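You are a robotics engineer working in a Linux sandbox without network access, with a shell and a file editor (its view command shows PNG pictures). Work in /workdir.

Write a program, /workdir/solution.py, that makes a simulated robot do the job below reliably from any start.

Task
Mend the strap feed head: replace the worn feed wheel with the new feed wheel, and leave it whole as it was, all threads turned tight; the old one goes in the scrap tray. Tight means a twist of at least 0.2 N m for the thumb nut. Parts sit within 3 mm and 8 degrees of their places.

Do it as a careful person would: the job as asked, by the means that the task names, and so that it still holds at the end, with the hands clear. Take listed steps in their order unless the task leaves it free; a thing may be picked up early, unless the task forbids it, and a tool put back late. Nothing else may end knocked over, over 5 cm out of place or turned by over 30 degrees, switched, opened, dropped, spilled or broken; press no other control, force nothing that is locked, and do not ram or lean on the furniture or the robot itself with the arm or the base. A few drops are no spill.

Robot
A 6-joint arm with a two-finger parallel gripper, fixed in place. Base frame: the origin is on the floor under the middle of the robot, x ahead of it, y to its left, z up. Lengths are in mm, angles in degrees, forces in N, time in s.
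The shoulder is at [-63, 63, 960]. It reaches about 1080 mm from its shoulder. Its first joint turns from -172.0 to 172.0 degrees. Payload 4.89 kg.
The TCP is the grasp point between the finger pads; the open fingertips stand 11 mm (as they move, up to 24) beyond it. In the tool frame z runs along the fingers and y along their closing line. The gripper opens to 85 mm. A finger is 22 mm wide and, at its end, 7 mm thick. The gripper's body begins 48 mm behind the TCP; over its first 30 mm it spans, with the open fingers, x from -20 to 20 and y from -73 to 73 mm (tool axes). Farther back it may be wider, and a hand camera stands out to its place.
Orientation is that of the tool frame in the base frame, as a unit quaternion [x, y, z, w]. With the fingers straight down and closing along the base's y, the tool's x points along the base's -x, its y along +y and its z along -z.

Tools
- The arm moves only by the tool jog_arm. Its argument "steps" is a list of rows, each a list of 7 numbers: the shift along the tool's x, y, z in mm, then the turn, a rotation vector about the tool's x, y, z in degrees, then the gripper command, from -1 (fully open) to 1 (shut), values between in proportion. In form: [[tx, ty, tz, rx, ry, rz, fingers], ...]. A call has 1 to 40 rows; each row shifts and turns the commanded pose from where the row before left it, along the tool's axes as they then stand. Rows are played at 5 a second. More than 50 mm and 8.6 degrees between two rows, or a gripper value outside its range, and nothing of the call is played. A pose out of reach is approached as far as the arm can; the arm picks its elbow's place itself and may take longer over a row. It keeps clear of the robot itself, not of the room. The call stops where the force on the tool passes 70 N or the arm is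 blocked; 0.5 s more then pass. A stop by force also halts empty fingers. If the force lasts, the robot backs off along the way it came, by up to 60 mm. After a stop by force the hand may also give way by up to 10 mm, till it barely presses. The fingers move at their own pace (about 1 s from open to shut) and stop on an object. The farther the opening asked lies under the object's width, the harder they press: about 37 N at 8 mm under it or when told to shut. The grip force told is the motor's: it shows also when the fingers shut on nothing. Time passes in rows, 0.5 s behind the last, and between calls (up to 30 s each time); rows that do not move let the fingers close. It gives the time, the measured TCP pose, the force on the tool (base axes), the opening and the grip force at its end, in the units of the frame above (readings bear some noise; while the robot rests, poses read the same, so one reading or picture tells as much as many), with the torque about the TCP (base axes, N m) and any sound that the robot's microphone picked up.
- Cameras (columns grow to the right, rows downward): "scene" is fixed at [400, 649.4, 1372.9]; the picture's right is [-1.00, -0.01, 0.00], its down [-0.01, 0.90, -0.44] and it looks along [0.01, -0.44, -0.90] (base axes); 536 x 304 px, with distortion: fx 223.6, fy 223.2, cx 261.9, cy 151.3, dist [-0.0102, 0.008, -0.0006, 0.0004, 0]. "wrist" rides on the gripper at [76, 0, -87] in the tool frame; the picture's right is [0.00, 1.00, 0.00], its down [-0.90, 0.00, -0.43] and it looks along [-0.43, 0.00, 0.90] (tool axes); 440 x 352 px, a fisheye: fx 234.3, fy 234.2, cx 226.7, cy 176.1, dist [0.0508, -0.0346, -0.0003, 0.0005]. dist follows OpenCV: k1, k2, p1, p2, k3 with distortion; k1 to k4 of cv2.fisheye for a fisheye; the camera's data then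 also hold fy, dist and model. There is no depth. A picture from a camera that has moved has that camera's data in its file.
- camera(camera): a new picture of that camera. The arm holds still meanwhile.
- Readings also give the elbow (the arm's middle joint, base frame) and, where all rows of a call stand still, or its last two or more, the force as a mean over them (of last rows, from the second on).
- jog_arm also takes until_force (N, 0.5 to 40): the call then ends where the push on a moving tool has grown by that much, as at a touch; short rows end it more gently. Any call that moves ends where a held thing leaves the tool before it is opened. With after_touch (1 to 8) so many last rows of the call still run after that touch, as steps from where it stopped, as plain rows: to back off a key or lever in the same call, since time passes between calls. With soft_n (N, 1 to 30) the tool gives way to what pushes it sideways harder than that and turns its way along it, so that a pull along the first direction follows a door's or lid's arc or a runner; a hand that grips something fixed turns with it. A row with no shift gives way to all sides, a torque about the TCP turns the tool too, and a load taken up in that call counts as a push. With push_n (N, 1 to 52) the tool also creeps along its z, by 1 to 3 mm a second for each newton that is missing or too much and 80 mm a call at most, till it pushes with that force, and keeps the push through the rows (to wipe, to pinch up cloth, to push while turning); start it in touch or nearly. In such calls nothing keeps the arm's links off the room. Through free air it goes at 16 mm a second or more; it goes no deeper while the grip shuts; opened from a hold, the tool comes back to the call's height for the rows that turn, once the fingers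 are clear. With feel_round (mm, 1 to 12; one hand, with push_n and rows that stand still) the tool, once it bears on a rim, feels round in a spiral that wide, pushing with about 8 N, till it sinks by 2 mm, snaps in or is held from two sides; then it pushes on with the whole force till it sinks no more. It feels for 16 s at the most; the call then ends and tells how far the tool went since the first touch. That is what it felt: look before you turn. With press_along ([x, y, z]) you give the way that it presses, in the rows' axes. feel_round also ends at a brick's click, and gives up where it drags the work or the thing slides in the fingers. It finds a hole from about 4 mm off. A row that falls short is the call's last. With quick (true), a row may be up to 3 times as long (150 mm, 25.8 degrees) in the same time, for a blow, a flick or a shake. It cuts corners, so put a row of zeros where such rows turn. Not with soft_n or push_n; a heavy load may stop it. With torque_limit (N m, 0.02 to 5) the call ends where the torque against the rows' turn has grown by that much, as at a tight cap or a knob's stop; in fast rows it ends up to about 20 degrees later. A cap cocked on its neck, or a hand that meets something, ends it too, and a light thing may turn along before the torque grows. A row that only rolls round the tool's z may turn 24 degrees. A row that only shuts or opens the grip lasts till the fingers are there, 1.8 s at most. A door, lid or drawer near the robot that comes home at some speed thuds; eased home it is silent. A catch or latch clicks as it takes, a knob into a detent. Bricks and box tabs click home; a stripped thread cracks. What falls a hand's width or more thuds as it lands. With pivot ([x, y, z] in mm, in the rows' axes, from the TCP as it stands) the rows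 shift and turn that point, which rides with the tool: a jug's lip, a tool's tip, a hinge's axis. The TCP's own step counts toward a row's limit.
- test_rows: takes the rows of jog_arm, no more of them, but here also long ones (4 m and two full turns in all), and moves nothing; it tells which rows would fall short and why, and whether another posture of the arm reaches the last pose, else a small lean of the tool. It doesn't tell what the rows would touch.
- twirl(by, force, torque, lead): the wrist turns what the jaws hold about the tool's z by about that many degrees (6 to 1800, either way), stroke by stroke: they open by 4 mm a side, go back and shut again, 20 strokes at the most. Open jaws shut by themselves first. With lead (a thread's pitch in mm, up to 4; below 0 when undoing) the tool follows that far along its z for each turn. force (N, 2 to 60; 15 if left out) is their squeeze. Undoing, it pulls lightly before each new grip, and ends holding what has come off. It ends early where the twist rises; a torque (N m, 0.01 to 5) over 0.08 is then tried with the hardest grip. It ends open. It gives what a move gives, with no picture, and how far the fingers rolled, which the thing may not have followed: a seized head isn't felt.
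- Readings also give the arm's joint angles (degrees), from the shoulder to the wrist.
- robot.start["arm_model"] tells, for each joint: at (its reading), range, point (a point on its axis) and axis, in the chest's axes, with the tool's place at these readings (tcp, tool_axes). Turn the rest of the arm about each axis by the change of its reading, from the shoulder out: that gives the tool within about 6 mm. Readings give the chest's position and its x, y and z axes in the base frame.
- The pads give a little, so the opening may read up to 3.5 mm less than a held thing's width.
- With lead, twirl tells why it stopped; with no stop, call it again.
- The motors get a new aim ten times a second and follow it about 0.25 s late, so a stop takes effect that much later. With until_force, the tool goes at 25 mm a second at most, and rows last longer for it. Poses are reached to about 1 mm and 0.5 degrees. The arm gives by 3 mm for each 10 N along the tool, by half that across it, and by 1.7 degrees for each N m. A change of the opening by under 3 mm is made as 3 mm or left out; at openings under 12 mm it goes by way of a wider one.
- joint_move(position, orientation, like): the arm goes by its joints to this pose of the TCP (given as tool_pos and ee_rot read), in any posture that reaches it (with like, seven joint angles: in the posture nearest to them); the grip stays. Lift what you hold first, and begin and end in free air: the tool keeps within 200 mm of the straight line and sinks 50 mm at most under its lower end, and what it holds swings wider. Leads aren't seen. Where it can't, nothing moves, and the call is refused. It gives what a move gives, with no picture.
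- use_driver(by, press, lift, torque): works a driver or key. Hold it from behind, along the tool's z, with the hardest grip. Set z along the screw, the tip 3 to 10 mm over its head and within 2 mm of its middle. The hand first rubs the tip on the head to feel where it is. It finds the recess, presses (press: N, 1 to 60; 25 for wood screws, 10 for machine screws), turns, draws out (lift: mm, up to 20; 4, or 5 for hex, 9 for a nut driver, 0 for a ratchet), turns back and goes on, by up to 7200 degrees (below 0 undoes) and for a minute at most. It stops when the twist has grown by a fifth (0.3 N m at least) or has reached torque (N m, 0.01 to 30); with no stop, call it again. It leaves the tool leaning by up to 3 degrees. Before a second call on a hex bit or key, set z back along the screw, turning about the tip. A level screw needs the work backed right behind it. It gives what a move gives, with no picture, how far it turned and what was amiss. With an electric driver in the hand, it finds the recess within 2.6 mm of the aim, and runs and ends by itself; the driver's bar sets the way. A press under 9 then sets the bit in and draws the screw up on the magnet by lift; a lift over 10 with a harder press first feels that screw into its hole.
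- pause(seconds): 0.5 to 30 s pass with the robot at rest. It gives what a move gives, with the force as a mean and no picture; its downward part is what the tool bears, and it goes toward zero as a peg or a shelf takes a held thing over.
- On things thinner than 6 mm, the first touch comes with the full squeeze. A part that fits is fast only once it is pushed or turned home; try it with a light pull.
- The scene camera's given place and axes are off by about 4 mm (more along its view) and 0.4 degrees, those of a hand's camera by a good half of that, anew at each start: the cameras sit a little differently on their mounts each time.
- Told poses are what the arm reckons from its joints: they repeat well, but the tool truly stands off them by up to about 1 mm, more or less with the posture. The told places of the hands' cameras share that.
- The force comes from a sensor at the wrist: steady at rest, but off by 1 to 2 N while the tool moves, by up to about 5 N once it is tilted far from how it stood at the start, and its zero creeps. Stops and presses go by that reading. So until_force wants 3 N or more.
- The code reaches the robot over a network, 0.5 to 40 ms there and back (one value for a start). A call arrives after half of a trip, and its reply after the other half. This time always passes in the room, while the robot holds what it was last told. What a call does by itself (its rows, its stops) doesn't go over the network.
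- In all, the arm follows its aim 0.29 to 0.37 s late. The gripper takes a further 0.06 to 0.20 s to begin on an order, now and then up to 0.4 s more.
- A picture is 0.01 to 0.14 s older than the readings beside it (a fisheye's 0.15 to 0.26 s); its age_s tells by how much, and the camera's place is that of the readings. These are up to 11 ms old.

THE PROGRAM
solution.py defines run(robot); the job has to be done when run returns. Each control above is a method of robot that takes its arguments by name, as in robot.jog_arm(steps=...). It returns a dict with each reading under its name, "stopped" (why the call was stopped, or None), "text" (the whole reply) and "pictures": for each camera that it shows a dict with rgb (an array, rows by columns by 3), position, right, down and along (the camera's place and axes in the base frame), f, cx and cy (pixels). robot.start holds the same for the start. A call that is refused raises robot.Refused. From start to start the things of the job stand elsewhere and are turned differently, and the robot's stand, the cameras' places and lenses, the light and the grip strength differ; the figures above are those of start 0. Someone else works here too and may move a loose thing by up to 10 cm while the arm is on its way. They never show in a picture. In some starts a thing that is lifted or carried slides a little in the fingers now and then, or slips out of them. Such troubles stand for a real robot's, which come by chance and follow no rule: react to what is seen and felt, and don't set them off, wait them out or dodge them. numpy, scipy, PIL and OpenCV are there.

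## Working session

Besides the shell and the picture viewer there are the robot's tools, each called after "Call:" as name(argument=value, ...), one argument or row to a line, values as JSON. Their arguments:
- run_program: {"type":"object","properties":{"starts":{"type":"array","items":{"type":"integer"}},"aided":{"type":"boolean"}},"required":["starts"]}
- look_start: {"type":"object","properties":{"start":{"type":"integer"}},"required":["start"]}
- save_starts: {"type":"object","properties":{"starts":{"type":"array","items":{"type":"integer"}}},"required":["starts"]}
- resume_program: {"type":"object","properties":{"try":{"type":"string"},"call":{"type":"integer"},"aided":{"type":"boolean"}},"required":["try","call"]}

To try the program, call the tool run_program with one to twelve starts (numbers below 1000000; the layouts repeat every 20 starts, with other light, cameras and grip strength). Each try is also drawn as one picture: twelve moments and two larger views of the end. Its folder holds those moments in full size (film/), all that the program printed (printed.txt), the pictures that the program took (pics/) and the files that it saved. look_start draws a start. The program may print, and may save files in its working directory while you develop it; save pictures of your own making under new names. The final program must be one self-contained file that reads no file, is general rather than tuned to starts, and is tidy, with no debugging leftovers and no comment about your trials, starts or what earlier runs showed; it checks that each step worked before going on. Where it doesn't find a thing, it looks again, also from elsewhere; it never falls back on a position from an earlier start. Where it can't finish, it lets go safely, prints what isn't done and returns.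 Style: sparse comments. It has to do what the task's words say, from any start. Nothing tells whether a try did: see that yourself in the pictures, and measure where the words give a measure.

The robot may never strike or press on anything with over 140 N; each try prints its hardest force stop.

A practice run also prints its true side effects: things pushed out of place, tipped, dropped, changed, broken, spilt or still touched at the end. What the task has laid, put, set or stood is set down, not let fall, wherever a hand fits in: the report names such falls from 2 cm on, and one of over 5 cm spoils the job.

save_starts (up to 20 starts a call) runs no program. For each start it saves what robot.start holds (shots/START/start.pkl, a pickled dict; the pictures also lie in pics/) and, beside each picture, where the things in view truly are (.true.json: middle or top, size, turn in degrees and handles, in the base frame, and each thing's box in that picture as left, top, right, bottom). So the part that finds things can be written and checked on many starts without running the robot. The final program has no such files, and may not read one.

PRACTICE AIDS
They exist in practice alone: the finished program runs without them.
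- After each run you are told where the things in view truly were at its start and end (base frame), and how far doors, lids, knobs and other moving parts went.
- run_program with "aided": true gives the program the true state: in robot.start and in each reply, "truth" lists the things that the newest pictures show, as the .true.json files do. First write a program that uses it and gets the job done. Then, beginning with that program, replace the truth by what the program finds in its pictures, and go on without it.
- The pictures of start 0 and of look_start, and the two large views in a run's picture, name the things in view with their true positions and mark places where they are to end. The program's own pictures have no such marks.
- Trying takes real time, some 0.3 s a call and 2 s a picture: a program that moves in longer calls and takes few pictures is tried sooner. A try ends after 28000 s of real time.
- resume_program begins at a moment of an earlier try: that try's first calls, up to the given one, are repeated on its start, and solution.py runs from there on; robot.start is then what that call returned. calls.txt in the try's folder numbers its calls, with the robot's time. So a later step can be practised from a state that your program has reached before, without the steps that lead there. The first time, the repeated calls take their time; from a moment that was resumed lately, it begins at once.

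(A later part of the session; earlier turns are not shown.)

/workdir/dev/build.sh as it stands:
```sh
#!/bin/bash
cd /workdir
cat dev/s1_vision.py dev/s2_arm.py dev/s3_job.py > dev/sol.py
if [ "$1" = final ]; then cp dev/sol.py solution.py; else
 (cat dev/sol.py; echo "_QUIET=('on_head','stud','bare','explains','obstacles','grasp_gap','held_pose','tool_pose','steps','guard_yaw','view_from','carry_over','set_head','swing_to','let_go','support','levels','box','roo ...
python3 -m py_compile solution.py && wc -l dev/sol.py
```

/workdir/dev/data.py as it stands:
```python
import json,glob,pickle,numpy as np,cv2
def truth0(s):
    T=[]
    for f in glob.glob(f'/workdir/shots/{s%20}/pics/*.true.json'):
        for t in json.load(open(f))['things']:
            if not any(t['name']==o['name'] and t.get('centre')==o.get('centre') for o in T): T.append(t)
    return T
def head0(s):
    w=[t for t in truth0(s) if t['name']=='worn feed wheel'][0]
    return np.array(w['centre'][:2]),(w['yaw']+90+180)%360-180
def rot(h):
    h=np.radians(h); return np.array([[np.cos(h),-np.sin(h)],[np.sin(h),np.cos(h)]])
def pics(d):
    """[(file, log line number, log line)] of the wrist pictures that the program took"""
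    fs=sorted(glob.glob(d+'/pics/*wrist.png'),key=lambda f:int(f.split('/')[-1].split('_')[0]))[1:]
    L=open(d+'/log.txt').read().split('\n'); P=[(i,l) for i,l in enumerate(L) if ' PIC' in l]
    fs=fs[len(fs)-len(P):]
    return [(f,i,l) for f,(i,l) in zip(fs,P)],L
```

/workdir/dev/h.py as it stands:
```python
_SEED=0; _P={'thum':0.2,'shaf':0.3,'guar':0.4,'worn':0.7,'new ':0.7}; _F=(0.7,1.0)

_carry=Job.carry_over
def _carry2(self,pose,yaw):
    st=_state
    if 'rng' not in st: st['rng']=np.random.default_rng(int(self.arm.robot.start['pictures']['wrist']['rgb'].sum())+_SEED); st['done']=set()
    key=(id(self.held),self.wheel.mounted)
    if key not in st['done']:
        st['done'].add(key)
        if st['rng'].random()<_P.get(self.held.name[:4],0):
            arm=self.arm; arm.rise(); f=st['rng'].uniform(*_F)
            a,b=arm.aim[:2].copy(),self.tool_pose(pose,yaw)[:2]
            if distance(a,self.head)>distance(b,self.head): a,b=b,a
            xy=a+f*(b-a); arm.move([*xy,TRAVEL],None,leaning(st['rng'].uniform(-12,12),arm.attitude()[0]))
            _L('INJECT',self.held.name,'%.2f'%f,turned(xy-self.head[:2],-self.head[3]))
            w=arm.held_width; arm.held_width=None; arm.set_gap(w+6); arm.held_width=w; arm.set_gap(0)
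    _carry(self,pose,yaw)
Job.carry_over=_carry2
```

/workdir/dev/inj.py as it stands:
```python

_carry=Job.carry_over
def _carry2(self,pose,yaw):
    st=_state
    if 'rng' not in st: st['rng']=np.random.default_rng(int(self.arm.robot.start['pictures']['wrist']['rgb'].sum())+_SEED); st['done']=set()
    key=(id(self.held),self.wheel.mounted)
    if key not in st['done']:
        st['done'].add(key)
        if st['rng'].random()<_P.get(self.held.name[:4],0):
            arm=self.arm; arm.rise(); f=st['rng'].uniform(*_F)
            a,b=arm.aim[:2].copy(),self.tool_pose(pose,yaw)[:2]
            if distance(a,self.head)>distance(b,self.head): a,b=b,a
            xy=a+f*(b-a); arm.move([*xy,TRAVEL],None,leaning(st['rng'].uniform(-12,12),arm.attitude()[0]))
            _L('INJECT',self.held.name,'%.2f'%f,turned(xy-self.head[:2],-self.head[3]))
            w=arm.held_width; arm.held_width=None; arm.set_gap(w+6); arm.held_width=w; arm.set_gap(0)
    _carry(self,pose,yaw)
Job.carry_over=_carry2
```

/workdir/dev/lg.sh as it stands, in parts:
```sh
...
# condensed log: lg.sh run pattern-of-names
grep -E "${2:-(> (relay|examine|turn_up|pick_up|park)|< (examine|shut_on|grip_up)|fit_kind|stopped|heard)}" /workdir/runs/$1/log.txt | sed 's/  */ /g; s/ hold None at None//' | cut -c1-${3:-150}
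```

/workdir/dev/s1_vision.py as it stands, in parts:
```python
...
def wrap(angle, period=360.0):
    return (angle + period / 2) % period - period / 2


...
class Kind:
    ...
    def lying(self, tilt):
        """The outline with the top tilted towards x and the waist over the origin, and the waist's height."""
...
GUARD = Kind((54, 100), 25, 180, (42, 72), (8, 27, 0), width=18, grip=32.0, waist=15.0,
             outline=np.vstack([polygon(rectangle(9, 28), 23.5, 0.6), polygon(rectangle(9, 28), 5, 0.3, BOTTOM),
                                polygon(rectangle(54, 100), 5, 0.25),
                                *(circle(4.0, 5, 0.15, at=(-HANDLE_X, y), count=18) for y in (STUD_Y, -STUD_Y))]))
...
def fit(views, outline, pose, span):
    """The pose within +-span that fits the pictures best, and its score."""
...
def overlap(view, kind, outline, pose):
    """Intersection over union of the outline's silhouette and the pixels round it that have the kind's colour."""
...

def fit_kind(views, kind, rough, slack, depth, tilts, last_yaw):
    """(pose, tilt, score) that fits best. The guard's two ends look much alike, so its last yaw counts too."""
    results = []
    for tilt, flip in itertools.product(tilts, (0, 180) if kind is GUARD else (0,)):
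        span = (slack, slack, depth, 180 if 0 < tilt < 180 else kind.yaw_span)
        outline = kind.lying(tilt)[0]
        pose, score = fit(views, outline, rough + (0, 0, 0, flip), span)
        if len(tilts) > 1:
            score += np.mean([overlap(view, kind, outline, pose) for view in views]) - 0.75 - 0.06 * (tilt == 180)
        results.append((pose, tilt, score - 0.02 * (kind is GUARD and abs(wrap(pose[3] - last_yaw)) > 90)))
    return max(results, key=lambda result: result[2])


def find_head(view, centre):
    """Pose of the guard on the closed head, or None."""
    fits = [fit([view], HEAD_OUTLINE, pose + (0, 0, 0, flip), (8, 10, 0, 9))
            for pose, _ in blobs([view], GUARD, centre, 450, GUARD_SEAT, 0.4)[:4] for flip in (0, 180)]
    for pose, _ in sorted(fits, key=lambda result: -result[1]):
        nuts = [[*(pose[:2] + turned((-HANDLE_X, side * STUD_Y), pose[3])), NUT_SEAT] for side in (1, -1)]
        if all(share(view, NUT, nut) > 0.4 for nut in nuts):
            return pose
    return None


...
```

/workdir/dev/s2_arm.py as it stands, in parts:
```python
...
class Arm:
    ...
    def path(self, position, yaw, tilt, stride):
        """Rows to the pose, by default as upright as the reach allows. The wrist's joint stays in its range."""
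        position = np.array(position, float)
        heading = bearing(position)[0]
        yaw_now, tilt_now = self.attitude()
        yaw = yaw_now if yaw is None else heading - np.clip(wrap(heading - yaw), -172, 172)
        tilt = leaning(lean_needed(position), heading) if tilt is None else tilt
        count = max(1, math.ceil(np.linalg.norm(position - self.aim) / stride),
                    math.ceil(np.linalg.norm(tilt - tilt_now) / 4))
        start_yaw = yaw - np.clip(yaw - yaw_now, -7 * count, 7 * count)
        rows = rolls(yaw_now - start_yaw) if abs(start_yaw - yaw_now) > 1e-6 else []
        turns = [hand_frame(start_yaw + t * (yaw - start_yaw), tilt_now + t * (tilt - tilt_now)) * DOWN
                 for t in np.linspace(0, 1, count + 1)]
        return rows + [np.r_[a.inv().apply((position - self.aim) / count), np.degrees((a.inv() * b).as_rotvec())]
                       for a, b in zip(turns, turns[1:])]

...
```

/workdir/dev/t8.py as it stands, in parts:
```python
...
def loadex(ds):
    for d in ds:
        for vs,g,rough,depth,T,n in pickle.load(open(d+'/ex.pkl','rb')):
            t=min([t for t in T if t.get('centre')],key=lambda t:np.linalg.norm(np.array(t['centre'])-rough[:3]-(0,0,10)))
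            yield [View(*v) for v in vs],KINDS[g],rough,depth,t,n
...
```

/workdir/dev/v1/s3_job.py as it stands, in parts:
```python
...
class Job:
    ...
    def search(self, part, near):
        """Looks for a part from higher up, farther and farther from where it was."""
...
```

View /workdir/runs/022_start46/film.png

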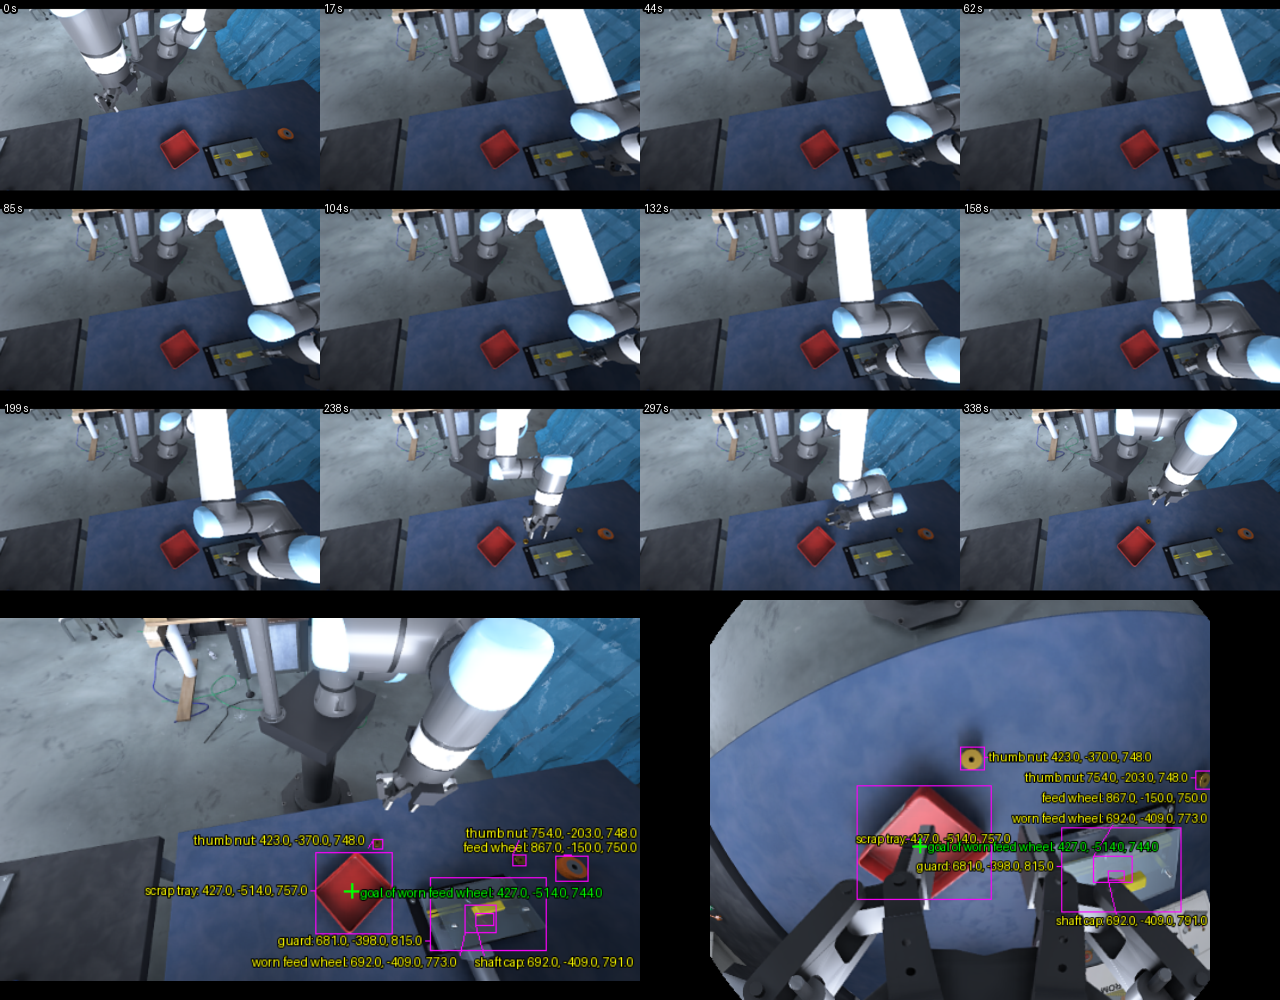

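```bash
cd /workdir; cat dev/t8.py; python3 dev/t8.py runs/022_start46
```

```text
import sys,glob,time; sys.path.insert(0,'/workdir/dev')
from data import *; from mont import mont
from sol import *
np.set_printoptions(suppress=True,linewidth=200,precision=2)
KINDS={28.5:NUT,26:CAP,24:WHEEL,32:GUARD}
def loadex(ds):
    for d in ds:
        for vs,g,rough,depth,T,n in pickle.load(open(d+'/ex.pkl','rb')):
            t=min([t for t in T if t.get('centre')],key=lambda t:np.linalg.norm(np.array(t['centre'])-rough[:3]-(0,0,10)))
            yield [View(*v) for v in vs],KINDS[g],rough,depth,t,n
def crop(v,outline,pose,half=26,size=150):
    c=pose[:3]+(0,0,10); u,w=v.pixels(c); r=half/v.pixel_size(c); k=size/2/r
    M=np.array([[k,0,size/2-k*u],[0,k,size/2-k*w]],float)
    im=cv2.warpAffine(np.ascontiguousarray(v.picture['rgb'][...,::-1]),M,(size,size),flags=cv2.INTER_CUBIC)
    if outline is not None:
        R=Rotation.from_rotvec([0,0,np.radians(pose[3])]); P=R.apply(outline[:,:3])+pose[:3]; ray=v.position-P
        vis=((ray*R.apply(outline[:,6:9])).sum(1)>0)|((ray*R.apply(outline[:,9:12])).sum(1)>0)
        for a,b in zip(*v.pixels(P[vis])): im[int(np.clip(round(k*(b-w)+size/2),0,size-1)),int(np.clip(round(k*(a-u)+size/2),0,size-1))]=(0,255,0)
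    return im
if __name__=='__main__':
    ims=[];ls=[]
    for vs,k,rough,depth,t,n in loadex([a for a in sys.argv[1:] if '/' in a]):
        R=[fit_kind(vs,k,rough,7,depth,[tl],0) for tl in k.tilts]; O=np.array([np.mean([overlap(v,k,k.lying(r[1])[0],r[0]) for v in vs]) for r in R]); b=R[np.argmax([r[2] for r in R]+O)]
        print(n,t['name'],t['centre'],'t',t['tilt'],'|',b[0],b[1],np.array([r[2] for r in R]),O,'' if abs(b[1]-t['tilt'])<20 else 'WRONG')
        for v in vs: ims.append(crop(v,k.lying(b[1])[0],b[0],26 if k.width==26 else 45)); ls.append('%d/%d'%(t['tilt'],b[1]))
    mont(ims,'dev/a.png',9,1.1,labels=ls)
117 thumb nut [543.0, -412.0, 748.0] t 180 | [ 542.4  -412.75  740.      0.  ] 180 [0.33 0.27 0.35 0.45] [0.82 0.66 0.58 0.88] 
138 thumb nut [428.0, -357.0, 753.0] t 90 | [ 428.6  -358.21  740.    -16.88] 44 [0.18 0.25 0.22 0.22] [0.5  0.71 0.62 0.49] WRONG
159 thumb nut [416.0, -367.0, 753.0] t 90 | [ 416.41 -364.89  740.     91.88] 90 [0.17 0.18 0.27 0.18] [0.67 0.69 0.84 0.56] 
```

View /workdir/dev/a.png

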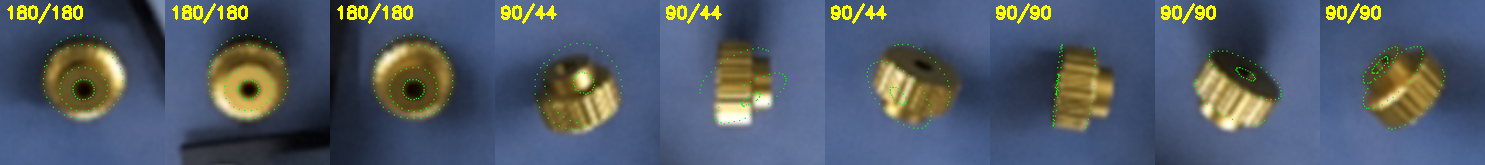

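```bash
cd /workdir; python3 - <<'E'
import re
p='dev/s1_vision.py'; s=open(p).read()
old=s[s.index("def fit_kind("):s.index("def find_head(")]
new='''def fit_kind(views, kind, rough, slack, depth, tilts, last_yaw):
    """(pose, tilt, score) that fits best. The guard's two ends look much alike, so its last yaw counts too."""
    results = []
    for tilt in tilts:
        askew = 0 < tilt < 180
        outline = kind.lying(tilt)[0]
        for turn in range(0, 360, 60 if askew else 180 if kind is GUARD else 360):
            pose, score = fit(views, outline, rough + (0, 0, 0, turn), (slack, slack, depth, 30 if askew else kind.yaw_span))
            if len(tilts) > 1:
                score += np.mean([overlap(view, kind, outline, pose) for view in views]) - 0.75 - 0.06 * (tilt == 180)
            results.append((pose, tilt, score - 0.02 * (kind is GUARD and abs(wrap(pose[3] - last_yaw)) > 90)))
    return max(results, key=lambda result: result[2])


'''
open(p,'w').write(s.replace(old,new))
p='dev/s2_arm.py'; s=open(p).read()
s=s.replace("""                    math.ceil(np.linalg.norm(tilt - tilt_now) / 4))
        start_yaw = yaw - np.clip(yaw - yaw_now, -7 * count, 7 * count)
""","""                    math.ceil(np.linalg.norm(tilt - tilt_now) / 4))
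        spare = 8 * count - np.linalg.norm(tilt - tilt_now)
        start_yaw = yaw - np.clip(yaw - yaw_now, -spare, spare)
""")
open(p,'w').write(s)
E
dev/build.sh; cat > dev/t9.py <<'E'
import sys; sys.path.insert(0,'/workdir/dev')
from t8 import *
import glob,os
for d in sorted(glob.glob('runs/*/ex.pkl')):
  try:
    for vs,k,rough,depth,t,n in loadex([os.path.dirname(d)]):
        t0=time.time(); b=fit_kind(vs,k,rough,7,depth,k.tilts,0)
        print(d[5:-7],n,t['name'],t['centre'],'t',t['tilt'],'|',b[0],b[1],'%.2f'%b[2],'' if abs(b[1]-t['tilt'])<20 else 'WRONG','%.1fs'%(time.time()-t0))
  except Exception as e: print(d,repr(e))
E
python3 dev/t9.py
```

```text
1194 dev/sol.py
017_start20 29 thumb nut [505.0, 594.0, 751.0] t 50 | [503.57 595.72 740.   131.25] 44 0.38  6.8s
017_start20 50 thumb nut [501.0, 591.0, 751.0] t 45 | [500.94 593.59 740.    80.62] 44 0.34  6.1s
017_start20 71 thumb nut [499.0, 594.0, 751.0] t 45 | [497.57 595.46 740.   137.81] 44 0.46  5.3s
017_start20 92 thumb nut [496.0, 595.0, 748.0] t 0 | [495.82 594.58 740.     0.  ] 0 0.53  5.4s
017_start20 129 shaft cap [493.0, 507.0, 748.0] t 0 | [493.4  505.71 740.   120.  ] 90 -0.53 WRONG 3.8s
017_start20 150 thumb nut [499.0, 594.0, 753.0] t 90 | [497.14 596.62 740.   125.62] 90 0.33  5.5s
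017_start20 171 thumb nut [494.0, 600.0, 748.0] t 0 | [494.56 599.96 740.     0.  ] 0 0.53  5.9s
017_start20 198 shaft cap [423.0, 534.0, 753.0] t 90 | [423.25 533.88 740.   128.44] 90 0.55  1.9s
018_start20 27 thumb nut [506.0, 592.0, 753.0] t 90 | [504.69 594.22 740.   125.62] 90 0.35  5.3s
018_start20 49 thumb nut [507.0, 597.0, 748.0] t 180 | [507.32 597.34 740.     0.  ] 180 0.52  5.6s
018_start20 70 thumb nut [501.0, 598.0, 753.0] t 90 | [502.94 596.09 740.   308.44] 90 0.40  5.2s
018_start20 91 thumb nut [500.0, 599.0, 748.0] t 0 | [499.56 599.21 740.     0.  ] 0 0.53  5.8s
018_start20 127 shaft cap [417.0, 505.0, 753.0] t 87 | [418.17 504.37 740.   126.56] 90 0.54  1.8s
018_start20 149 shaft cap [415.0, 507.0, 748.0] t 180 | [415.17 507.37 740.     0.  ] 180 0.66  1.8s
018_start20 170 shaft cap [417.0, 509.0, 753.0] t 90 | [416.29 508.99 740.   127.5 ] 90 0.55  1.9s
018_start20 191 shaft cap [416.0, 511.0, 748.0] t 0 | [416.66 510.12 740.     0.  ] 0 0.49  1.9s
018_start20 228 thumb nut [630.0, 84.0, 751.0] t 44 | [631.54  85.89 740.    59.06] 44 0.44  4.2s
018_start20 249 thumb nut [621.0, 86.0, 748.0] t 0 | [621.4   85.85 740.     0.  ] 0 0.52  4.5s
019_start28 207 guard [463.0, 198.0, 752.0] t 0 | [463.27 198.7  740.     0.21] 0 0.37  1.1s
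019_start28 245 thumb nut [604.0, 495.0, 748.0] t 0 | [603.33 496.19 740.     0.  ] 0 0.58  6.3s
019_start29 201 shaft cap [417.0, -519.0, 753.0] t 90 | [ 417.18 -519.49  740.      0.  ] 90 0.56  1.4s
019_start29 222 shaft cap [463.0, -491.0, 748.0] t 0 | [ 462.86 -491.44  740.      0.  ] 0 0.50  1.8s
019_start29 335 thumb nut [200.0, -494.0, 748.0] t 180 | [ 199.5  -494.23  740.      0.  ] 180 0.62  3.7s
019_start29 356 thumb nut [170.0, -504.0, 751.0] t 44 | [ 171.9  -505.9   740.    -43.75] 44 0.48  3.4s
019_start29 377 thumb nut [141.0, -494.0, 748.0] t 0 | [ 140.73 -494.19  740.      0.  ] 0 0.55  3.8s
019_start33 177 feed wheel [791.0, -295.0, 750.0] t 0 | [ 790.05 -296.02  740.     13.5 ] 0 0.48  0.5s
019_start37 177 feed wheel [420.0, 242.0, 750.0] t 0 | [420.69 241.56 740.    21.75] 0 0.47  0.5s
019_start37 190 feed wheel [420.0, 242.0, 750.0] t 0 | [420.44 241.56 740.    21.  ] 0 0.47  0.5s
019_start41 72 thumb nut [565.0, 533.0, 748.0] t 0 | [565.32 532.65 740.     0.  ] 0 0.60  3.7s
019_start41 209 feed wheel [505.0, 619.0, 750.0] t 0 | [505.04 619.15 740.   -12.75] 0 0.51  0.5s
019_start49 180 feed wheel [653.0, -472.0, 750.0] t 0 | [ 653.08 -471.15  740.     -2.25] 0 0.50  0.6s
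022_start42 129 guard [567.0, -254.0, 752.0] t 0 | [ 567.25 -253.38  740.    313.  ] 0 0.34  0.8s
022_start42 165 shaft cap [657.0, -142.0, 748.0] t 0 | [ 657.02 -142.4   740.      0.  ] 0 0.45  2.0s
022_start42 226 feed wheel [741.0, -157.0, 750.0] t 0 | [ 741.05 -156.6   740.      4.5 ] 0 0.34  0.5s
022_start46 117 thumb nut [543.0, -412.0, 748.0] t 180 | [ 542.4  -412.75  740.      0.  ] 180 0.52  2.3s
022_start46 138 thumb nut [428.0, -357.0, 753.0] t 90 | [ 424.95 -358.35  740.    209.06] 90 0.39  3.8s
022_start46 159 thumb nut [416.0, -367.0, 753.0] t 90 | [ 416.41 -364.89  740.     91.88] 90 0.35  3.5s
022_start50 129 guard [488.0, 247.0, 752.0] t 0 | [486.69 248.27 740.    -0.5 ] 0 0.32  0.6s
022_start50 202 feed wheel [665.0, 448.0, 750.0] t 0 | [664.39 448.03 740.    -5.25] 0 0.39  0.4s
022_start50 274 thumb nut [666.0, 447.0, 748.0] t 0 | [665.94 446.86 740.     0.  ] 0 0.37  4.7s
```

```bash
cd /workdir; sed -i 's/arm.move(\[\*xy,TRAVEL\],None,leaning(st\[.rng.\].uniform(-12,12),arm.attitude()\[0\]))/arm.move([*xy,TRAVEL],bearing(xy)[0],leaning(st["rng"].uniform(-12,12),bearing(xy)[0]))/' dev/inj.py; grep -n 'arm.move' dev/inj.py; (echo "_SEED=1; _P={'thum':0.15,'shaf':0.3,'guar':0.3,'worn':1.0,'new ':0.5}; _F=(0.55,1.0)"; cat dev/inj.py) > dev/h.py; dev/build.sh dev/h.py
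```

```text
13:            xy=a+f*(b-a); arm.move([*xy,TRAVEL],bearing(xy)[0],leaning(st["rng"].uniform(-12,12),bearing(xy)[0]))
1194 dev/sol.py
```

Call:
run_program(
  starts=[43,44,46,55,56,58],
  aided=true,
)

```text
start 43: the program ran to its end; ended at 438 s after 242 calls; force stops 1, the hardest at 70 N; side effects: feed wheel worn was dropped, not set down; picture: runs/023_start43/film.png
truly, at the start (base frame, mm): feed wheel middle [458.0, 351.0, 750.0], turned 122.0 degrees; guard middle [615.0, 150.0, 816.0], turned -90.0 degrees; thumb nut middle [629.0, 232.0, 817.0], turned -90.0 degrees; thumb nut middle [629.0, 68.0, 817.0], turned -90.0 degrees; worn feed wheel middle [629.0, 150.0, 773.0], turned -90.0 degrees; scrap tray top [636.0, -105.0, 744.0], turned -81.0 degrees; scrap tray middle [636.0, -105.0, 757.0], turned -81.0 degrees
truly, at the end (base frame, mm): feed wheel middle [458.0, 351.0, 750.0], turned 122.0 degrees; guard middle [462.0, 153.0, 752.0], turned -90.0 degrees; shaft cap middle [436.0, -8.0, 748.0], turned -112.0 degrees; thumb nut middle [605.0, 344.0, 748.0], turned -93.0 degrees; thumb nut middle [509.0, -29.0, 748.0], turned -122.0 degrees; worn feed wheel middle [644.0, -145.0, 754.0], turned -52.0 degrees; scrap tray top [636.0, -105.0, 744.0], turned -81.0 degrees; leaflet middle [1004.0, 120.0, 873.0], turned -90.0 degrees; scrap tray middle [636.0, -105.0, 757.0], turned -81.0 degrees
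The worn feed wheel has got away; looking for it.
Stopped: the arm was stopped on its way: stopped in row 4: the force on the tool passed its limit at 70 N (the readings are from after the stop); the commanded pose is now the measured one. Not done: put the worn wheel in the tray; fit the new wheel; press the shaft cap on; put the guard on; screw the first thumb nut tight; screw the second thumb nut tight; check the closed head.
t 438.3 calls 242

start 44: the program ran to its end; ended at 291 s after 149 calls; force stops 1, the hardest at 73 N; side effects: none; picture: runs/023_start44/film.png
truly, at the start (base frame, mm): feed wheel middle [718.0, 459.0, 750.0], turned -155.0 degrees; guard middle [615.0, 150.0, 816.0], turned -90.0 degrees; shaft cap middle [629.0, 150.0, 791.0], turned -90.0 degrees; thumb nut middle [629.0, 232.0, 817.0], turned -90.0 degrees; thumb nut middle [629.0, 68.0, 817.0], turned -90.0 degrees; worn feed wheel middle [629.0, 150.0, 773.0], turned -90.0 degrees; scrap tray top [539.0, -91.0, 744.0], turned -124.0 degrees; scrap tray middle [539.0, -91.0, 757.0], turned -124.0 degrees
truly, at the end (base frame, mm): feed wheel middle [718.0, 459.0, 750.0], turned -155.0 degrees; guard middle [496.0, 149.0, 777.0], turned -178.0 degrees; shaft cap middle [629.0, 150.0, 791.0], turned -90.0 degrees; thumb nut middle [610.0, 345.0, 748.0], turned -95.0 degrees; thumb nut middle [449.0, -12.0, 748.0], turned -125.0 degrees; worn feed wheel middle [629.0, 150.0, 773.0], turned -90.0 degrees; scrap tray top [539.0, -91.0, 744.0], turned -124.0 degrees; leaflet middle [915.0, 221.0, 873.0], turned -100.0 degrees; scrap tray middle [539.0, -91.0, 757.0], turned -124.0 degrees
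The guard has got away; looking for it.
Stopped: the arm was stopped on its way: stopped in row 2: the force on the tool passed its limit at 73 N (the readings are from after the stop); the commanded pose is now the measured one. Not done: take the guard off; pull the shaft cap off; put the worn wheel in the tray; fit the new wheel; press the shaft cap on; put the guard on; screw the first thumb nut tight; screw the second thumb nut tight; check the closed head.
t 290.5 calls 149

start 46: the program ran to its end; ended at 628 s after 323 calls; force stops 0; side effects: none; picture: runs/023_start46/film.png
truly, at the start (base frame, mm): feed wheel middle [867.0, -150.0, 750.0], turned -155.0 degrees; guard middle [682.0, -400.0, 816.0], turned -135.0 degrees; shaft cap middle [692.0, -409.0, 791.0], turned -135.0 degrees; thumb nut middle [750.0, -351.0, 817.0], turned -135.0 degrees; thumb nut middle [634.0, -467.0, 817.0], turned -135.0 degrees; worn feed wheel middle [692.0, -409.0, 773.0], turned -135.0 degrees; scrap tray top [446.0, -518.0, 744.0], turned -115.0 degrees; scrap tray middle [446.0, -518.0, 757.0], turned -115.0 degrees
truly, at the end (base frame, mm): feed wheel middle [867.0, -150.0, 750.0], turned -155.0 degrees; guard middle [577.0, -292.0, 752.0], turned -135.0 degrees; shaft cap middle [683.0, -162.0, 748.0], turned 51.0 degrees; thumb nut middle [755.0, -204.0, 748.0], turned -139.0 degrees; thumb nut middle [564.0, -529.0, 748.0], turned -159.0 degrees; worn feed wheel middle [692.0, -409.0, 773.0], turned -135.0 degrees; scrap tray top [446.0, -518.0, 744.0], turned -115.0 degrees
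The shaft cap has got away; looking for it.
Stopped: the shaft cap could not be picked up. Not done: pull the shaft cap off; put the worn wheel in the tray; fit the new wheel; press the shaft cap on; put the guard on; screw the first thumb nut tight; screw the second thumb nut tight; check the closed head.
t 628.0 calls 323

start 55: the program ran to its end; ended at 404 s after 223 calls; force stops 0; side effects: none; picture: runs/023_start55/film.png
truly, at the start (base frame, mm): feed wheel middle [623.0, 441.0, 750.0], turned 114.0 degrees; guard middle [615.0, 250.0, 816.0], turned -90.0 degrees; shaft cap middle [629.0, 250.0, 791.0], turned -90.0 degrees; thumb nut middle [629.0, 332.0, 817.0], turned -90.0 degrees; thumb nut middle [629.0, 168.0, 817.0], turned -90.0 degrees; worn feed wheel middle [629.0, 250.0, 773.0], turned -90.0 degrees; scrap tray top [630.0, -25.0, 744.0], turned -60.0 degrees; scrap tray middle [630.0, -25.0, 757.0], turned -60.0 degrees
truly, at the end (base frame, mm): feed wheel middle [623.0, 441.0, 750.0], turned 114.0 degrees; guard middle [462.0, 249.0, 752.0], turned -90.0 degrees; shaft cap middle [452.0, 409.0, 748.0], turned -57.0 degrees; thumb nut middle [523.0, 437.0, 748.0], turned -92.0 degrees; thumb nut middle [519.0, 66.0, 748.0], turned -116.0 degrees; worn feed wheel middle [598.0, -33.0, 754.0], turned -53.0 degrees; scrap tray top [629.0, -29.0, 744.0], turned -59.0 degrees; scrap tray middle [629.0, -29.0, 757.0], turned -59.0 degrees
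The worn feed wheel has got away; looking for it.
Stopped: the arm was stopped on its way: out of reach. Not done: put the worn wheel in the tray; fit the new wheel; press the shaft cap on; put the guard on; screw the first thumb nut tight; screw the second thumb nut tight; check the closed head.
Traceback (most recent call last):
  File "solution.py", line 1246, in run
    try: _run(_Spy(robot))
         ~~~~^^^^^^^^^^^^^
  File "solution.py", line 1194, in run
    job.withdraw()
    ~~~~~~~~~~~~^^
  File "solution.py", line 1215, in g
    try: r = f(*a, **k)
             ~^^^^^^^^^
  File "solution.py", line 1180, in withdraw
    self.arm.rise(960)
    ~~~~~~~~~~~~~^^^^^
  File "solution.py", line 471, in rise
    self.move(target, tilt=tilt if np.linalg.norm(tilt) > 2 + lean_needed(target) else None)
    ~~~~~~~~~^^^^^^^^^^^^^^^^^^^^^^^^^^^^^^^^^^^^^^^^^^^^^^^^^^^^^^^^^^^^^^^^^^^^^^^^^^^^^^^
  File "solution.py", line 453, in move
    raise Trouble('the arm was stopped on its way: %s' % (self.reading['stopped'] or 'out of reach'))
<run_path>.Trouble: the arm was stopped on its way: out of reach

t 403.6 calls 223

start 56: the program ran to its end; ended at 324 s after 166 calls; force stops 0; side effects: feed wheel worn was dropped, not set down; picture: runs/023_start56/film.png
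truly, at the start (base frame, mm): feed wheel middle [548.0, 360.0, 750.0], turned 91.0 degrees; guard middle [615.0, 150.0, 816.0], turned -90.0 degrees; thumb nut middle [629.0, 232.0, 817.0], turned -90.0 degrees; thumb nut middle [629.0, 68.0, 817.0], turned -90.0 degrees; worn feed wheel middle [629.0, 150.0, 773.0], turned -90.0 degrees; scrap tray top [642.0, -167.0, 744.0], turned -85.0 degrees; scrap tray middle [642.0, -167.0, 757.0], turned -85.0 degrees; leaflet middle [908.0, 208.0, 873.0], turned -75.0 degrees
truly, at the end (base frame, mm): feed wheel middle [548.0, 360.0, 750.0], turned 91.0 degrees; guard middle [464.0, 148.0, 752.0], turned -90.0 degrees; shaft cap middle [493.0, -13.0, 748.0], turned -110.0 degrees; thumb nut middle [465.0, 312.0, 748.0], turned -93.0 degrees; thumb nut middle [585.0, -42.0, 748.0], turned -119.0 degrees; worn feed wheel middle [628.0, -157.0, 754.0], turned -130.0 degrees; scrap tray top [654.0, -165.0, 744.0], turned -78.0 degrees; scrap tray middle [654.0, -165.0, 757.0], turned -78.0 degrees; leaflet middle [908.0, 208.0, 873.0], turned -75.0 degrees
The worn feed wheel has got away; looking for it.
))
                  ~~~^^^^^^^^^^^^^^^^^^^^^^^^^^^^^^^^^^^^^^^^^^^^^^^^^^^^^^^^^^^^^^^^^^^^^^^^^^^^^^^^^^^^^^^^^^^^^^^^
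  File "solution.py", line 244, in fit
    scores = np.mean([contrast(view, outline, poses) for view in views], axis=0)
                      ~~~~~~~~^^^^^^^^^^^^^^^^^^^^^^
  File "solution.py", line 230, in contrast
    (outer, outer_seen), (inner, inner_seen) = view.colours(points + across), view.colours(points - across)
                                               ~~~~~~~~~~~~^^^^^^^^^^^^^^^^^
  File "solution.py", line 171, in colours
    return cv2.remap(self.rgb, u, v, cv2.INTER_LINEAR), inside
           ~~~~~~~~~^^^^^^^^^^^^^^^^^^^^^^^^^^^^^^^^^^
cv2.error: OpenCV(4.12.0) /io/opencv/modules/imgproc/src/imgwarp.cpp:1713: error: (-215:Assertion failed) dst.cols < SHRT_MAX && dst.rows < SHRT_MAX && src.cols < SHRT_MAX && src.rows < SHRT_MAX in function 'remap'


t 324.0 calls 166

start 58: the program ran to its end; ended at 586 s after 360 calls; force stops 0; side effects: none; picture: runs/023_start58/film.png
truly, at the start (base frame, mm): feed wheel middle [494.0, 463.0, 750.0], turned -78.0 degrees; guard middle [615.0, 300.0, 816.0], turned -90.0 degrees; thumb nut middle [629.0, 382.0, 817.0], turned -90.0 degrees; thumb nut middle [629.0, 218.0, 817.0], turned -90.0 degrees; worn feed wheel middle [629.0, 300.0, 773.0], turned -90.0 degrees; scrap tray top [566.0, -5.0, 744.0], turned -100.0 degrees
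truly, at the end (base frame, mm): feed wheel middle [629.0, 300.0, 773.0], turned -150.0 degrees; guard middle [462.0, 291.0, 752.0], turned -90.0 degrees; shaft cap middle [566.0, 88.0, 748.0], turned 124.0 degrees; thumb nut middle [602.0, 494.0, 748.0], turned -99.0 degrees; thumb nut middle [623.0, 114.0, 748.0], turned -115.0 degrees; worn feed wheel middle [567.0, -5.0, 754.0], turned -71.0 degrees; scrap tray top [566.0, -5.0, 744.0], turned -100.0 degrees; scrap tray middle [566.0, -5.0, 757.0], turned -100.0 degrees; leaflet middle [921.0, 314.0, 873.0], turned -99.0 degrees
The worn feed wheel has got away; looking for it.
The new feed wheel has got away; looking for it.
The shaft cap has got away; looking for it.
Stopped: the shaft cap could not be picked up. Not done: press the shaft cap on; put the guard on; screw the first thumb nut tight; screw the second thumb nut tight; check the closed head.
t 586.1 calls 360
```

```bash
cd /workdir; python3 dev/summ.py 'runs/023*'; cat > dev/after.sh <<'E'
#!/bin/bash
# after.sh run name-prefix [skip] : log after the injection of that part, truth shortened to that part
python3 - "$@" <<'P'
import sys,re
run,name=sys.argv[1:3]; key=sys.argv[3] if len(sys.argv)>3 else name
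L=open('/workdir/runs/%s/log.txt'%run).read().split('\n')
i=[k for k,l in enumerate(L) if re.search(name,l) and ('INJECT' in l)]
i=i[-1] if i else [k for k,l in enumerate(L) if re.search(name,l)][0]
last=None
for l in L[i:]:
    l=re.sub(' +',' ',l).replace(' hold None at None','').strip()
    if 'PIC' in l:
        t='; '.join(x.strip() for x in l.split('PIC')[1].split(';') if re.search(key,x)); 
        if t==last: continue
        last=t; l=l.split('PIC')[0]+'PIC '+t
    elif l.startswith('#') and not re.search('stopped|heard|reach|left',l): continue
    elif re.match(r'> (candidates|spot|shut_on|draw_up|free_spot|grasp_yaw|look_at|locate|bare)|< (draw_up|locate|relay|turn_up)',l): continue
    print(l[:210])
P
E
chmod +x dev/after.sh; dev/after.sh 023_start43 worn | head -60; echo; dev/after.sh 023_start55 worn | head -50
```

```text
43 g43 |th u7 |th u7 |gu |sh |wo DROP[ 71 -286] exF0:0.03 exF0:0.04 exF0:0.03 exF0:0.04 exF0:0.01
44 g36 |th u7 |th u7 |gu DROP[-137 1] exF0:0.14 exT0:0.17 nogrip
46 g40 |th u7 |th u7 |gu |sh SLIP@816 exT90:0.48 relay exT180:0.59 relay exT90:0.46 relay exT180:0.59 relay exT90:0.50 relay exT180:0.57 relay exT90:0.51 relay exT180:0.55 relay exT90:0.50 relay
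55 g43 |th u7 |th u7 |gu |sh |wo DROP[ 63 -299] exF0:0.08 exF exF exF0:0.04 exF0:0.11 exF exF0:0.10
56 g41 |th u7 |th u7 |gu |sh |wo DROP[ 64 -349]
58 g48 |th u7 |th u7 |gu |sh |wo DROP[ 5 -325] exT0:0.37 |ne DROP[-134 160] thud exT0:0.43 |sh DROP[-72 -93 ] exT180:0.38 relay exT180:0.38 relay exT180:0.36 relay exT180:0.36 relay exT180:0.38 relay exT180:0.37 relay exT180:0.37 relay exT180:0.37 relay exT180:0.37 relay
INJECT worn feed wheel 0.77 [ 71.33 -286.63]
> pick_up <worn feed wheel [ 700.2 -137.2 740. -23.83] t0 upset>
#153 PIC worn fe [644.0, -145.0, 754.0] y-52.0 t180
< candidates ([ 685.1 -152.3 740. 0. ] 0.57) ([ 604.1 -165.8 740. 0. ] 0.53) ([666.2 -41.6 740. 0. ] 0.44) ([ 380. -325.1 740. 0. ] 0.38)
> examine <worn feed wheel [ 700.2 -137.2 740. -23.83] t0 upset> [ 685.1 -152.3 740. 0. ]
fit_kind 3 ([ 674.83 -154.8 757.5 22.5 ] 0 0.03)
< examine False
> examine <worn feed wheel [ 700.2 -137.2 740. -23.83] t0 upset> [ 604.1 -165.8 740. 0. ]
fit_kind 3 ([ 614.8 -162.6 758.25 12. ] 0 0.04)
< examine False
< candidates ([ 685.1 -152.3 740. 0. ] 0.57) ([ 606.8 -165.8 740. 0. ] 0.52) ([879.5 217.6 740. 0. ] 0.51) ([ 307.1 -403.4 740. 0. ] 0.49)
> examine <worn feed wheel [ 700.2 -137.2 740. -23.83] t0 upset> [ 685.1 -152.3 740. 0. ]
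fit_kind 3 ([ 674.75 -154.85 758.12 -29.25] 0 0.03)
< examine False
> examine <worn feed wheel [ 700.2 -137.2 740. -23.83] t0 upset> [ 606.8 -165.8 740. 0. ]
fit_kind 3 ([ 614.55 -161.92 757.81 24. ] 0 0.04)
< examine False
< candidates ([ 685.1 -152.3 740. 0. ] 0.52) ([ 609.5 -165.8 740. 0. ] 0.47) ([ 774.2 -449.3 740. 0. ] 0.36) ([ 798.5 -489.8 740. 0. ] 0.32)
< candidates ([585.2 -60.5 740. 0. ] 0.43) ([871.4 20.5 740. 0. ] 0.43) ([614.9 252.7 740. 0. ] 0.40) ([884.9 193.3 740. 0. ] 0.33)
> examine <worn feed wheel [ 700.2 -137.2 740. -23.83] t0 upset> [585.2 -60.5 740. 0. ]
fit_kind 3 ([583.88 -56.15 758.25 -16.5 ] 0 0.01)
< examine False
> examine <worn feed wheel [ 700.2 -137.2 740. -23.83] t0 upset> [871.4 20.5 740. 0. ]
#241 t437 n4 dz80.0 rz-0 p [906.0, 54.8, 829.8] F [-2.8, 0.8, 2.6] Mz 0.0 gap 85.6 0 j 110 stopped in row 4: the force on the tool passed its limit at 70 N (the ['stops so far: 1, the hardest at 70 N']
> withdraw
< withdraw None
END head [629.16 149.59 740. -0.19] cam [ 1.77 2.58 0.58 0.03 -0.01 -0.4 ]


INJECT worn feed wheel 0.92 [ 63.46 -299.68]
> pick_up <worn feed wheel [692.1 -50. 740. -16.79] t0 upset>
#151 PIC worn fe [598.0, -33.0, 754.0] y-53.0 t180
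< candidates ([833.6 240. 740. 0. ] 0.55) ([801.2 91.5 740. 0. ] 0.46) ([612.2 218.4 740. 0. ] 0.39) ([ 396.2 -278.4 740. 0. ] 0.39)
> examine <worn feed wheel [692.1 -50. 740. -16.79] t0 upset> [833.6 240. 740. 0. ]
fit_kind 3 ([907.55 177.18 740. -12.75] 0 0.08)
< examine False
> examine <worn feed wheel [692.1 -50. 740. -16.79] t0 upset> [801.2 91.5 740. 0. ]
< examine False
< candidates ([ 331.4 -367.5 740. 0. ] 0.50) ([690.5 -59.7 740. 0. ] 0.49) ([566.3 -3. 740. 0. ] 0.46) ([609.5 210.3 740. 0. ] 0.38)
> examine <worn feed wheel [692.1 -50. 740. -16.79] t0 upset> [ 331.4 -367.5 740. 0. ]
< examine False
> examine <worn feed wheel [692.1 -50. 740. -16.79] t0 upset> [690.5 -59.7 740. 0. ]
fit_kind 3 ([699.1 -58.32 740. -19.5 ] 0 0.04)
< examine False
< candidates ([569. -3. 740. 0.] 0.45) ([ 879.5 -356.7 740. 0. ] 0.36) ([1079.3 -545.7 740. 0. ] 0.29) ([1033.4 -467.4 740. 0. ] 0.24)
> examine <worn feed wheel [692.1 -50. 740. -16.79] t0 upset> [569. -3. 740. 0.]
fit_kind 3 ([561. -9.97 742.75 13.5 ] 0 0.11)
< examine False
> examine <worn feed wheel [692.1 -50. 740. -16.79] t0 upset> [ 879.5 -356.7 740. 0. ]
< examine False
< candidates ([569. -3. 740. 0.] 0.45) ([247.7 -62.4 740. 0. ] 0.39) ([ 585.2 -340.5 740. 0. ] 0.37) ([614.9 350.7 740. 0. ] 0.35)
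> examine <worn feed wheel [692.1 -50. 740. -16.79] t0 upset> [569. -3. 740. 0.]
fit_kind 3 ([559.95 -16.12 756.88 24.75] 0 0.10)
< examine False
> examine <worn feed wheel [692.1 -50. 740. -16.79] t0 upset> [247.7 -62.4 740. 0. ]
#222 t403 n19 dz-0.2 rz265 p [259.9, -59.7, 879.7] F [0.6, -0.2, -0.1] Mz 0.0 gap 85.1 0 j 112 ["out of reach, approached as far as the arm can: row 18 (row 18: the arm would meet the robot's body; short by 12.
> withdraw
#223 t404 n4 dz-80.3 rz0 p [259.7, -60.1, 890.5] F [-0.2, 0.1, -0.5] Mz -0.02 gap 85.1 0 j 112 ["out of reach, approached as far as the arm can: row 1 (row 1: the arm would meet the robot's body; short by 16.0 
END head [629.63 249.24 740. -0.08] cam [ 1.14 0.1 1.12 0.02 -0.26 -0.04]
```

```bash
cd /workdir; dev/after.sh 023_start46 shaft | head -70; echo ------; dev/after.sh 023_start58 shaft | head -50
```

```text
#3 PIC shaft c [692.0, -409.0, 791.0] y-135.0 t0
< find_the_head None
> survey
> find <scrap tray [ 694.23 -404.88 740. -45. ] t0> <view> 520
< candidates ([ 449.23 -512.38 740. 72. ] 0.64)
fit_kind 1 ([ 450.31 -510.94 740. 65.75] 0 0.31)
< spot [ 450.31 -510.94 740. 65.75]
< find None
> find <new feed wheel [ 694.23 -404.88 740. -45. ] t0> <view> 520
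< candidates ([ 865.43 -147.28 740. 0. ] 0.74)
fit_kind 1 ([ 863.94 -147.65 740. 0. ] 0 0.29)
< spot [ 863.94 -147.65 740. 0. ]
< find None
< free_spot [ 575.44 -286.08 740. -45. ]
< survey None
> measure_head
< measure_head None
> with_part <thumb nut [ 750.09 -351.96 809. -45.08] t0> <f> <f>
> unscrew <thumb nut [ 750.09 -351.96 809. -45.08] t0>
> grip_mounted <thumb nut [ 750.09 -351.96 809. -45.08] t0> -201.98 40
< shut_on True hold [ 0. 0. -28.5 156.85] at [ 750.3 -351.8 809. -44.94]
< grip_mounted None hold [ 0. 0. -28.5 156.85] at [ 750.3 -351.8 809. -44.94]
> comes_away
< comes_away False hold [ 0. 0. -28.5 156.85] at [ 750.3 -351.7 810. 285.41]
> regrip_nut <thumb nut [ 750.09 -351.96 809. -45.08] t0> 809.88 165
< shut_on True hold [ 0. 0. -28.5 156.91] at [ 750.4 -351.7 810.4 -45.11]
< regrip_nut None hold [ 0. 0. -28.5 156.91] at [ 750.4 -351.7 810.4 -45.11]
> comes_away
< comes_away False hold [ 0. 0. -28.5 156.91] at [ 750.4 -351.9 811.4 285.11]
> regrip_nut <thumb nut [ 750.09 -351.96 809. -45.08] t0> 810.79 165
< shut_on True hold [ 0. 0. -28.5 156.88] at [ 750.3 -351.9 811.5 -45.02]
< regrip_nut None hold [ 0. 0. -28.5 156.88] at [ 750.3 -351.9 811.5 -45.02]
> comes_away
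< comes_away False hold [ 0. 0. -28.5 156.88] at [ 750.1 -352.1 812.4 284.77]
> regrip_nut <thumb nut [ 750.09 -351.96 809. -45.08] t0> 811.71 165
< shut_on True hold [ 0. 0. -28.5 156.94] at [ 750.2 -352.1 812.6 -45.21]
< regrip_nut None hold [ 0. 0. -28.5 156.94] at [ 750.2 -352.1 812.6 -45.21]
> comes_away
< comes_away False hold [ 0. 0. -28.5 156.94] at [ 750.2 -352. 813.5 284.99]
> regrip_nut <thumb nut [ 750.09 -351.96 809. -45.08] t0> 812.63 165
< shut_on True hold [ 0. 0. -28.5 156.82] at [ 750.3 -351.8 814.1 -44.85]
< regrip_nut None hold [ 0. 0. -28.5 156.82] at [ 750.3 -351.8 814.1 -44.85]
> comes_away
< comes_away False hold [ 0. 0. -28.5 156.82] at [ 750.3 -352. 815. 284.87]
> regrip_nut <thumb nut [ 750.09 -351.96 809. -45.08] t0> 813.54 165
< shut_on True hold [ 0. 0. -28.5 156.88] at [ 750.3 -351.9 815. -45.02]
< regrip_nut None hold [ 0. 0. -28.5 156.88] at [ 750.3 -351.9 815. -45.02]
> comes_away
< comes_away False hold [ 0. 0. -28.5 156.88] at [ 750.5 -352.1 815.9 284.93]
> regrip_nut <thumb nut [ 750.09 -351.96 809. -45.08] t0> 814.46 165
< shut_on True hold [ 0. 0. -28.5 156.94] at [ 750.5 -352. 816.3 -45.21]
< regrip_nut None hold [ 0. 0. -28.5 156.94] at [ 750.5 -352. 816.3 -45.21]
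> comes_away
< comes_away True hold [ 0. 0. -28.5 156.94] at [ 750.1 -351.8 821.2 284.99]
< unscrew None hold [ 0. 0. -28.5 156.94] at [ 749.8 -351.7 832.7 284.99]
> park
< free_spot [ 753.63 -204.06 740. -45.08] hold [ 0. 0. -28.5 156.94] at [ 749.8 -351.7 832.7 284.99]
> set_down [ 753.63 -204.06 740. -45.08] -27.07
#63 t123 n12 dz14.0 rz-0 {'until_force': 4} p [754.2, -203.7, 770.6] F [-0.1, 0.3, -0.3] Mz 0.02 gap 25.7 40 j 0 stopped in row 7: the force on the tool changed by as much as was aske
< set_down True
< park True
< with_part None
> with_part <thumb nut [ 633.96 -467.76 809. -45.08] t0> <f> <f>
> unscrew <thumb nut [ 633.96 -467.76 809. -45.08] t0>
> grip_mounted <thumb nut [ 633.96 -467.76 809. -45.08] t0> -214.61 40
< shut_on True hold [ 0. 0. -28.5 169.57] at [ 633.6 -467.4 809.6 -45.23]
< grip_mounted None hold [ 0. 0. -28.5 169.57] at [ 633.6 -467.4 809.6 -45.23]
> comes_away
< comes_away False hold [ 0. 0. -28.5 169.57] at [ 633.9 -467.1 810.6 284.99]
> regrip_nut <thumb nut [ 633.96 -467.76 809. -45.08] t0> 809.88 165
------
INJECT shaft cap 0.55 [-72.16 -93.1 ]
> pick_up <shaft cap [557.04 207.67 740. 23.26] t0 upset>
#236 PIC shaft c [566.0, 88.0, 748.0] y124.0 t180
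< candidates ([563.04 91.67 740. 0. ] 0.67) ([609.04 -98.33 740. 0. ] 0.40) ([507.04 -80.33 740. 0. ] 0.39) ([885.04 195.67 740. 0. ] 0.28)
> examine <shaft cap [557.04 207.67 740. 23.26] t0 upset> [563.04 91.67 740. 0. ]
fit_kind 3 ([566.17 87.92 740. 0. ] 180 0.38)
< examine True
> turn_up <shaft cap [566.17 87.92 740. 0. ] t180>
> relay <shaft cap [566.17 87.92 740. 0. ] t180> -140.27 0.00 47.00
#247 t428 n9 dz35.8 rz-0 {'until_force': 6} p [566.6, 88.1, 796.3] F [0.1, 0.6, 0.7] Mz -0.01 gap 46.5 0 j 135 stopped in row 3: the force on the tool changed by as much as was aske
< candidates ([566.17 89.92 740. 0. ] 0.76) ([888.17 211.92 740. 0. ] 0.27)
> examine <shaft cap [566.17 87.92 740. 0. ] t180 upset> [566.17 89.92 740. 0. ]
fit_kind 3 ([566.17 88.02 740. 0. ] 180 0.38)
< examine True
> turn_up <shaft cap [566.17 88.02 740. 0. ] t180>
> relay <shaft cap [566.17 88.02 740. 0. ] t180> -140.25 0.00 47.00
#261 t447 n9 dz36.0 rz-0 {'until_force': 6} p [566.8, 87.6, 796.3] F [-0.2, 0.6, 1.0] Mz 0.0 gap 46.5 0 j 135 stopped in row 4: the force on the tool changed by as much as was aske
< candidates ([566.17 90.02 740. 0. ] 0.75) ([888.17 214.02 740. 0. ] 0.24)
> examine <shaft cap [566.17 88.02 740. 0. ] t180 upset> [566.17 90.02 740. 0. ]
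fit_kind 3 ([566.17 87.98 740. 0. ] 180 0.36)
< examine True
> turn_up <shaft cap [566.17 87.98 740. 0. ] t180>
> relay <shaft cap [566.17 87.98 740. 0. ] t180> -140.26 0.00 47.00
#275 t466 n9 dz36.0 rz-0 {'until_force': 6} p [566.7, 88.3, 796.2] F [-0.8, 0.2, 2.0] Mz -0.01 gap 46.5 0 j 135 stopped in row 4: the force on the tool changed by as much as was aske
< candidates ([566.17 89.98 740. 0. ] 0.75) ([890.17 211.98 740. 0. ] 0.22)
> examine <shaft cap [566.17 87.98 740. 0. ] t180 upset> [566.17 89.98 740. 0. ]
fit_kind 3 ([566.31 88.23 740. 0. ] 180 0.36)
< examine True
> turn_up <shaft cap [566.31 88.23 740. 0. ] t180>
> relay <shaft cap [566.31 88.23 740. 0. ] t180> -140.23 0.00 47.00
#289 t486 n9 dz36.0 rz0 {'until_force': 6} p [567.0, 88.2, 796.5] F [0.0, 0.5, 2.6] Mz 0.02 gap 46.5 0 j 135 stopped in row 4: the force on the tool changed by as much as was aske
< candidates ([566.31 90.23 740. 0. ] 0.76) ([888.31 212.23 740. 0. ] 0.25)
> examine <shaft cap [566.31 88.23 740. 0. ] t180 upset> [566.31 90.23 740. 0. ]
fit_kind 3 ([566.31 88.04 740. 0. ] 180 0.38)
< examine True
> turn_up <shaft cap [566.31 88.04 740. 0. ] t180>
> relay <shaft cap [566.31 88.04 740. 0. ] t180> -140.25 0.00 47.00
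#303 t506 n9 dz36.0 rz-0 {'until_force': 6} p [566.7, 87.8, 796.5] F [-1.1, 0.8, 2.1] Mz 0.0 gap 46.5 0 j 135 stopped in row 4: the force on the tool changed by as much as was aske
< candidates ([566.31 90.04 740. 0. ] 0.75) ([888.31 214.04 740. 0. ] 0.26)
> examine <shaft cap [566.31 88.04 740. 0. ] t180 upset> [566.31 90.04 740. 0. ]
fit_kind 3 ([566.31 88.15 740. 0. ] 180 0.37)
< examine True
> turn_up <shaft cap [566.31 88.15 740. 0. ] t180>
> relay <shaft cap [566.31 88.15 740. 0. ] t180> -140.24 0.00 47.00
#317 t525 n9 dz36.0 rz-0 {'until_force': 6} p [566.9, 87.4, 796.4] F [-0.4, 1.1, 1.1] Mz 0.01 gap 46.5 1 j 135 stopped in row 4: the force on the tool changed by as much as was aske
< candidates ([566.31 90.15 740. 0. ] 0.76) ([888.31 212.15 740. 0. ] 0.26)
> examine <shaft cap [566.31 88.15 740. 0. ] t180 upset> [566.31 90.15 740. 0. ]
fit_kind 3 ([566.31 87.96 740. 0. ] 180 0.37)
< examine True
> turn_up <shaft cap [566.31 87.96 740. 0. ] t180>
```

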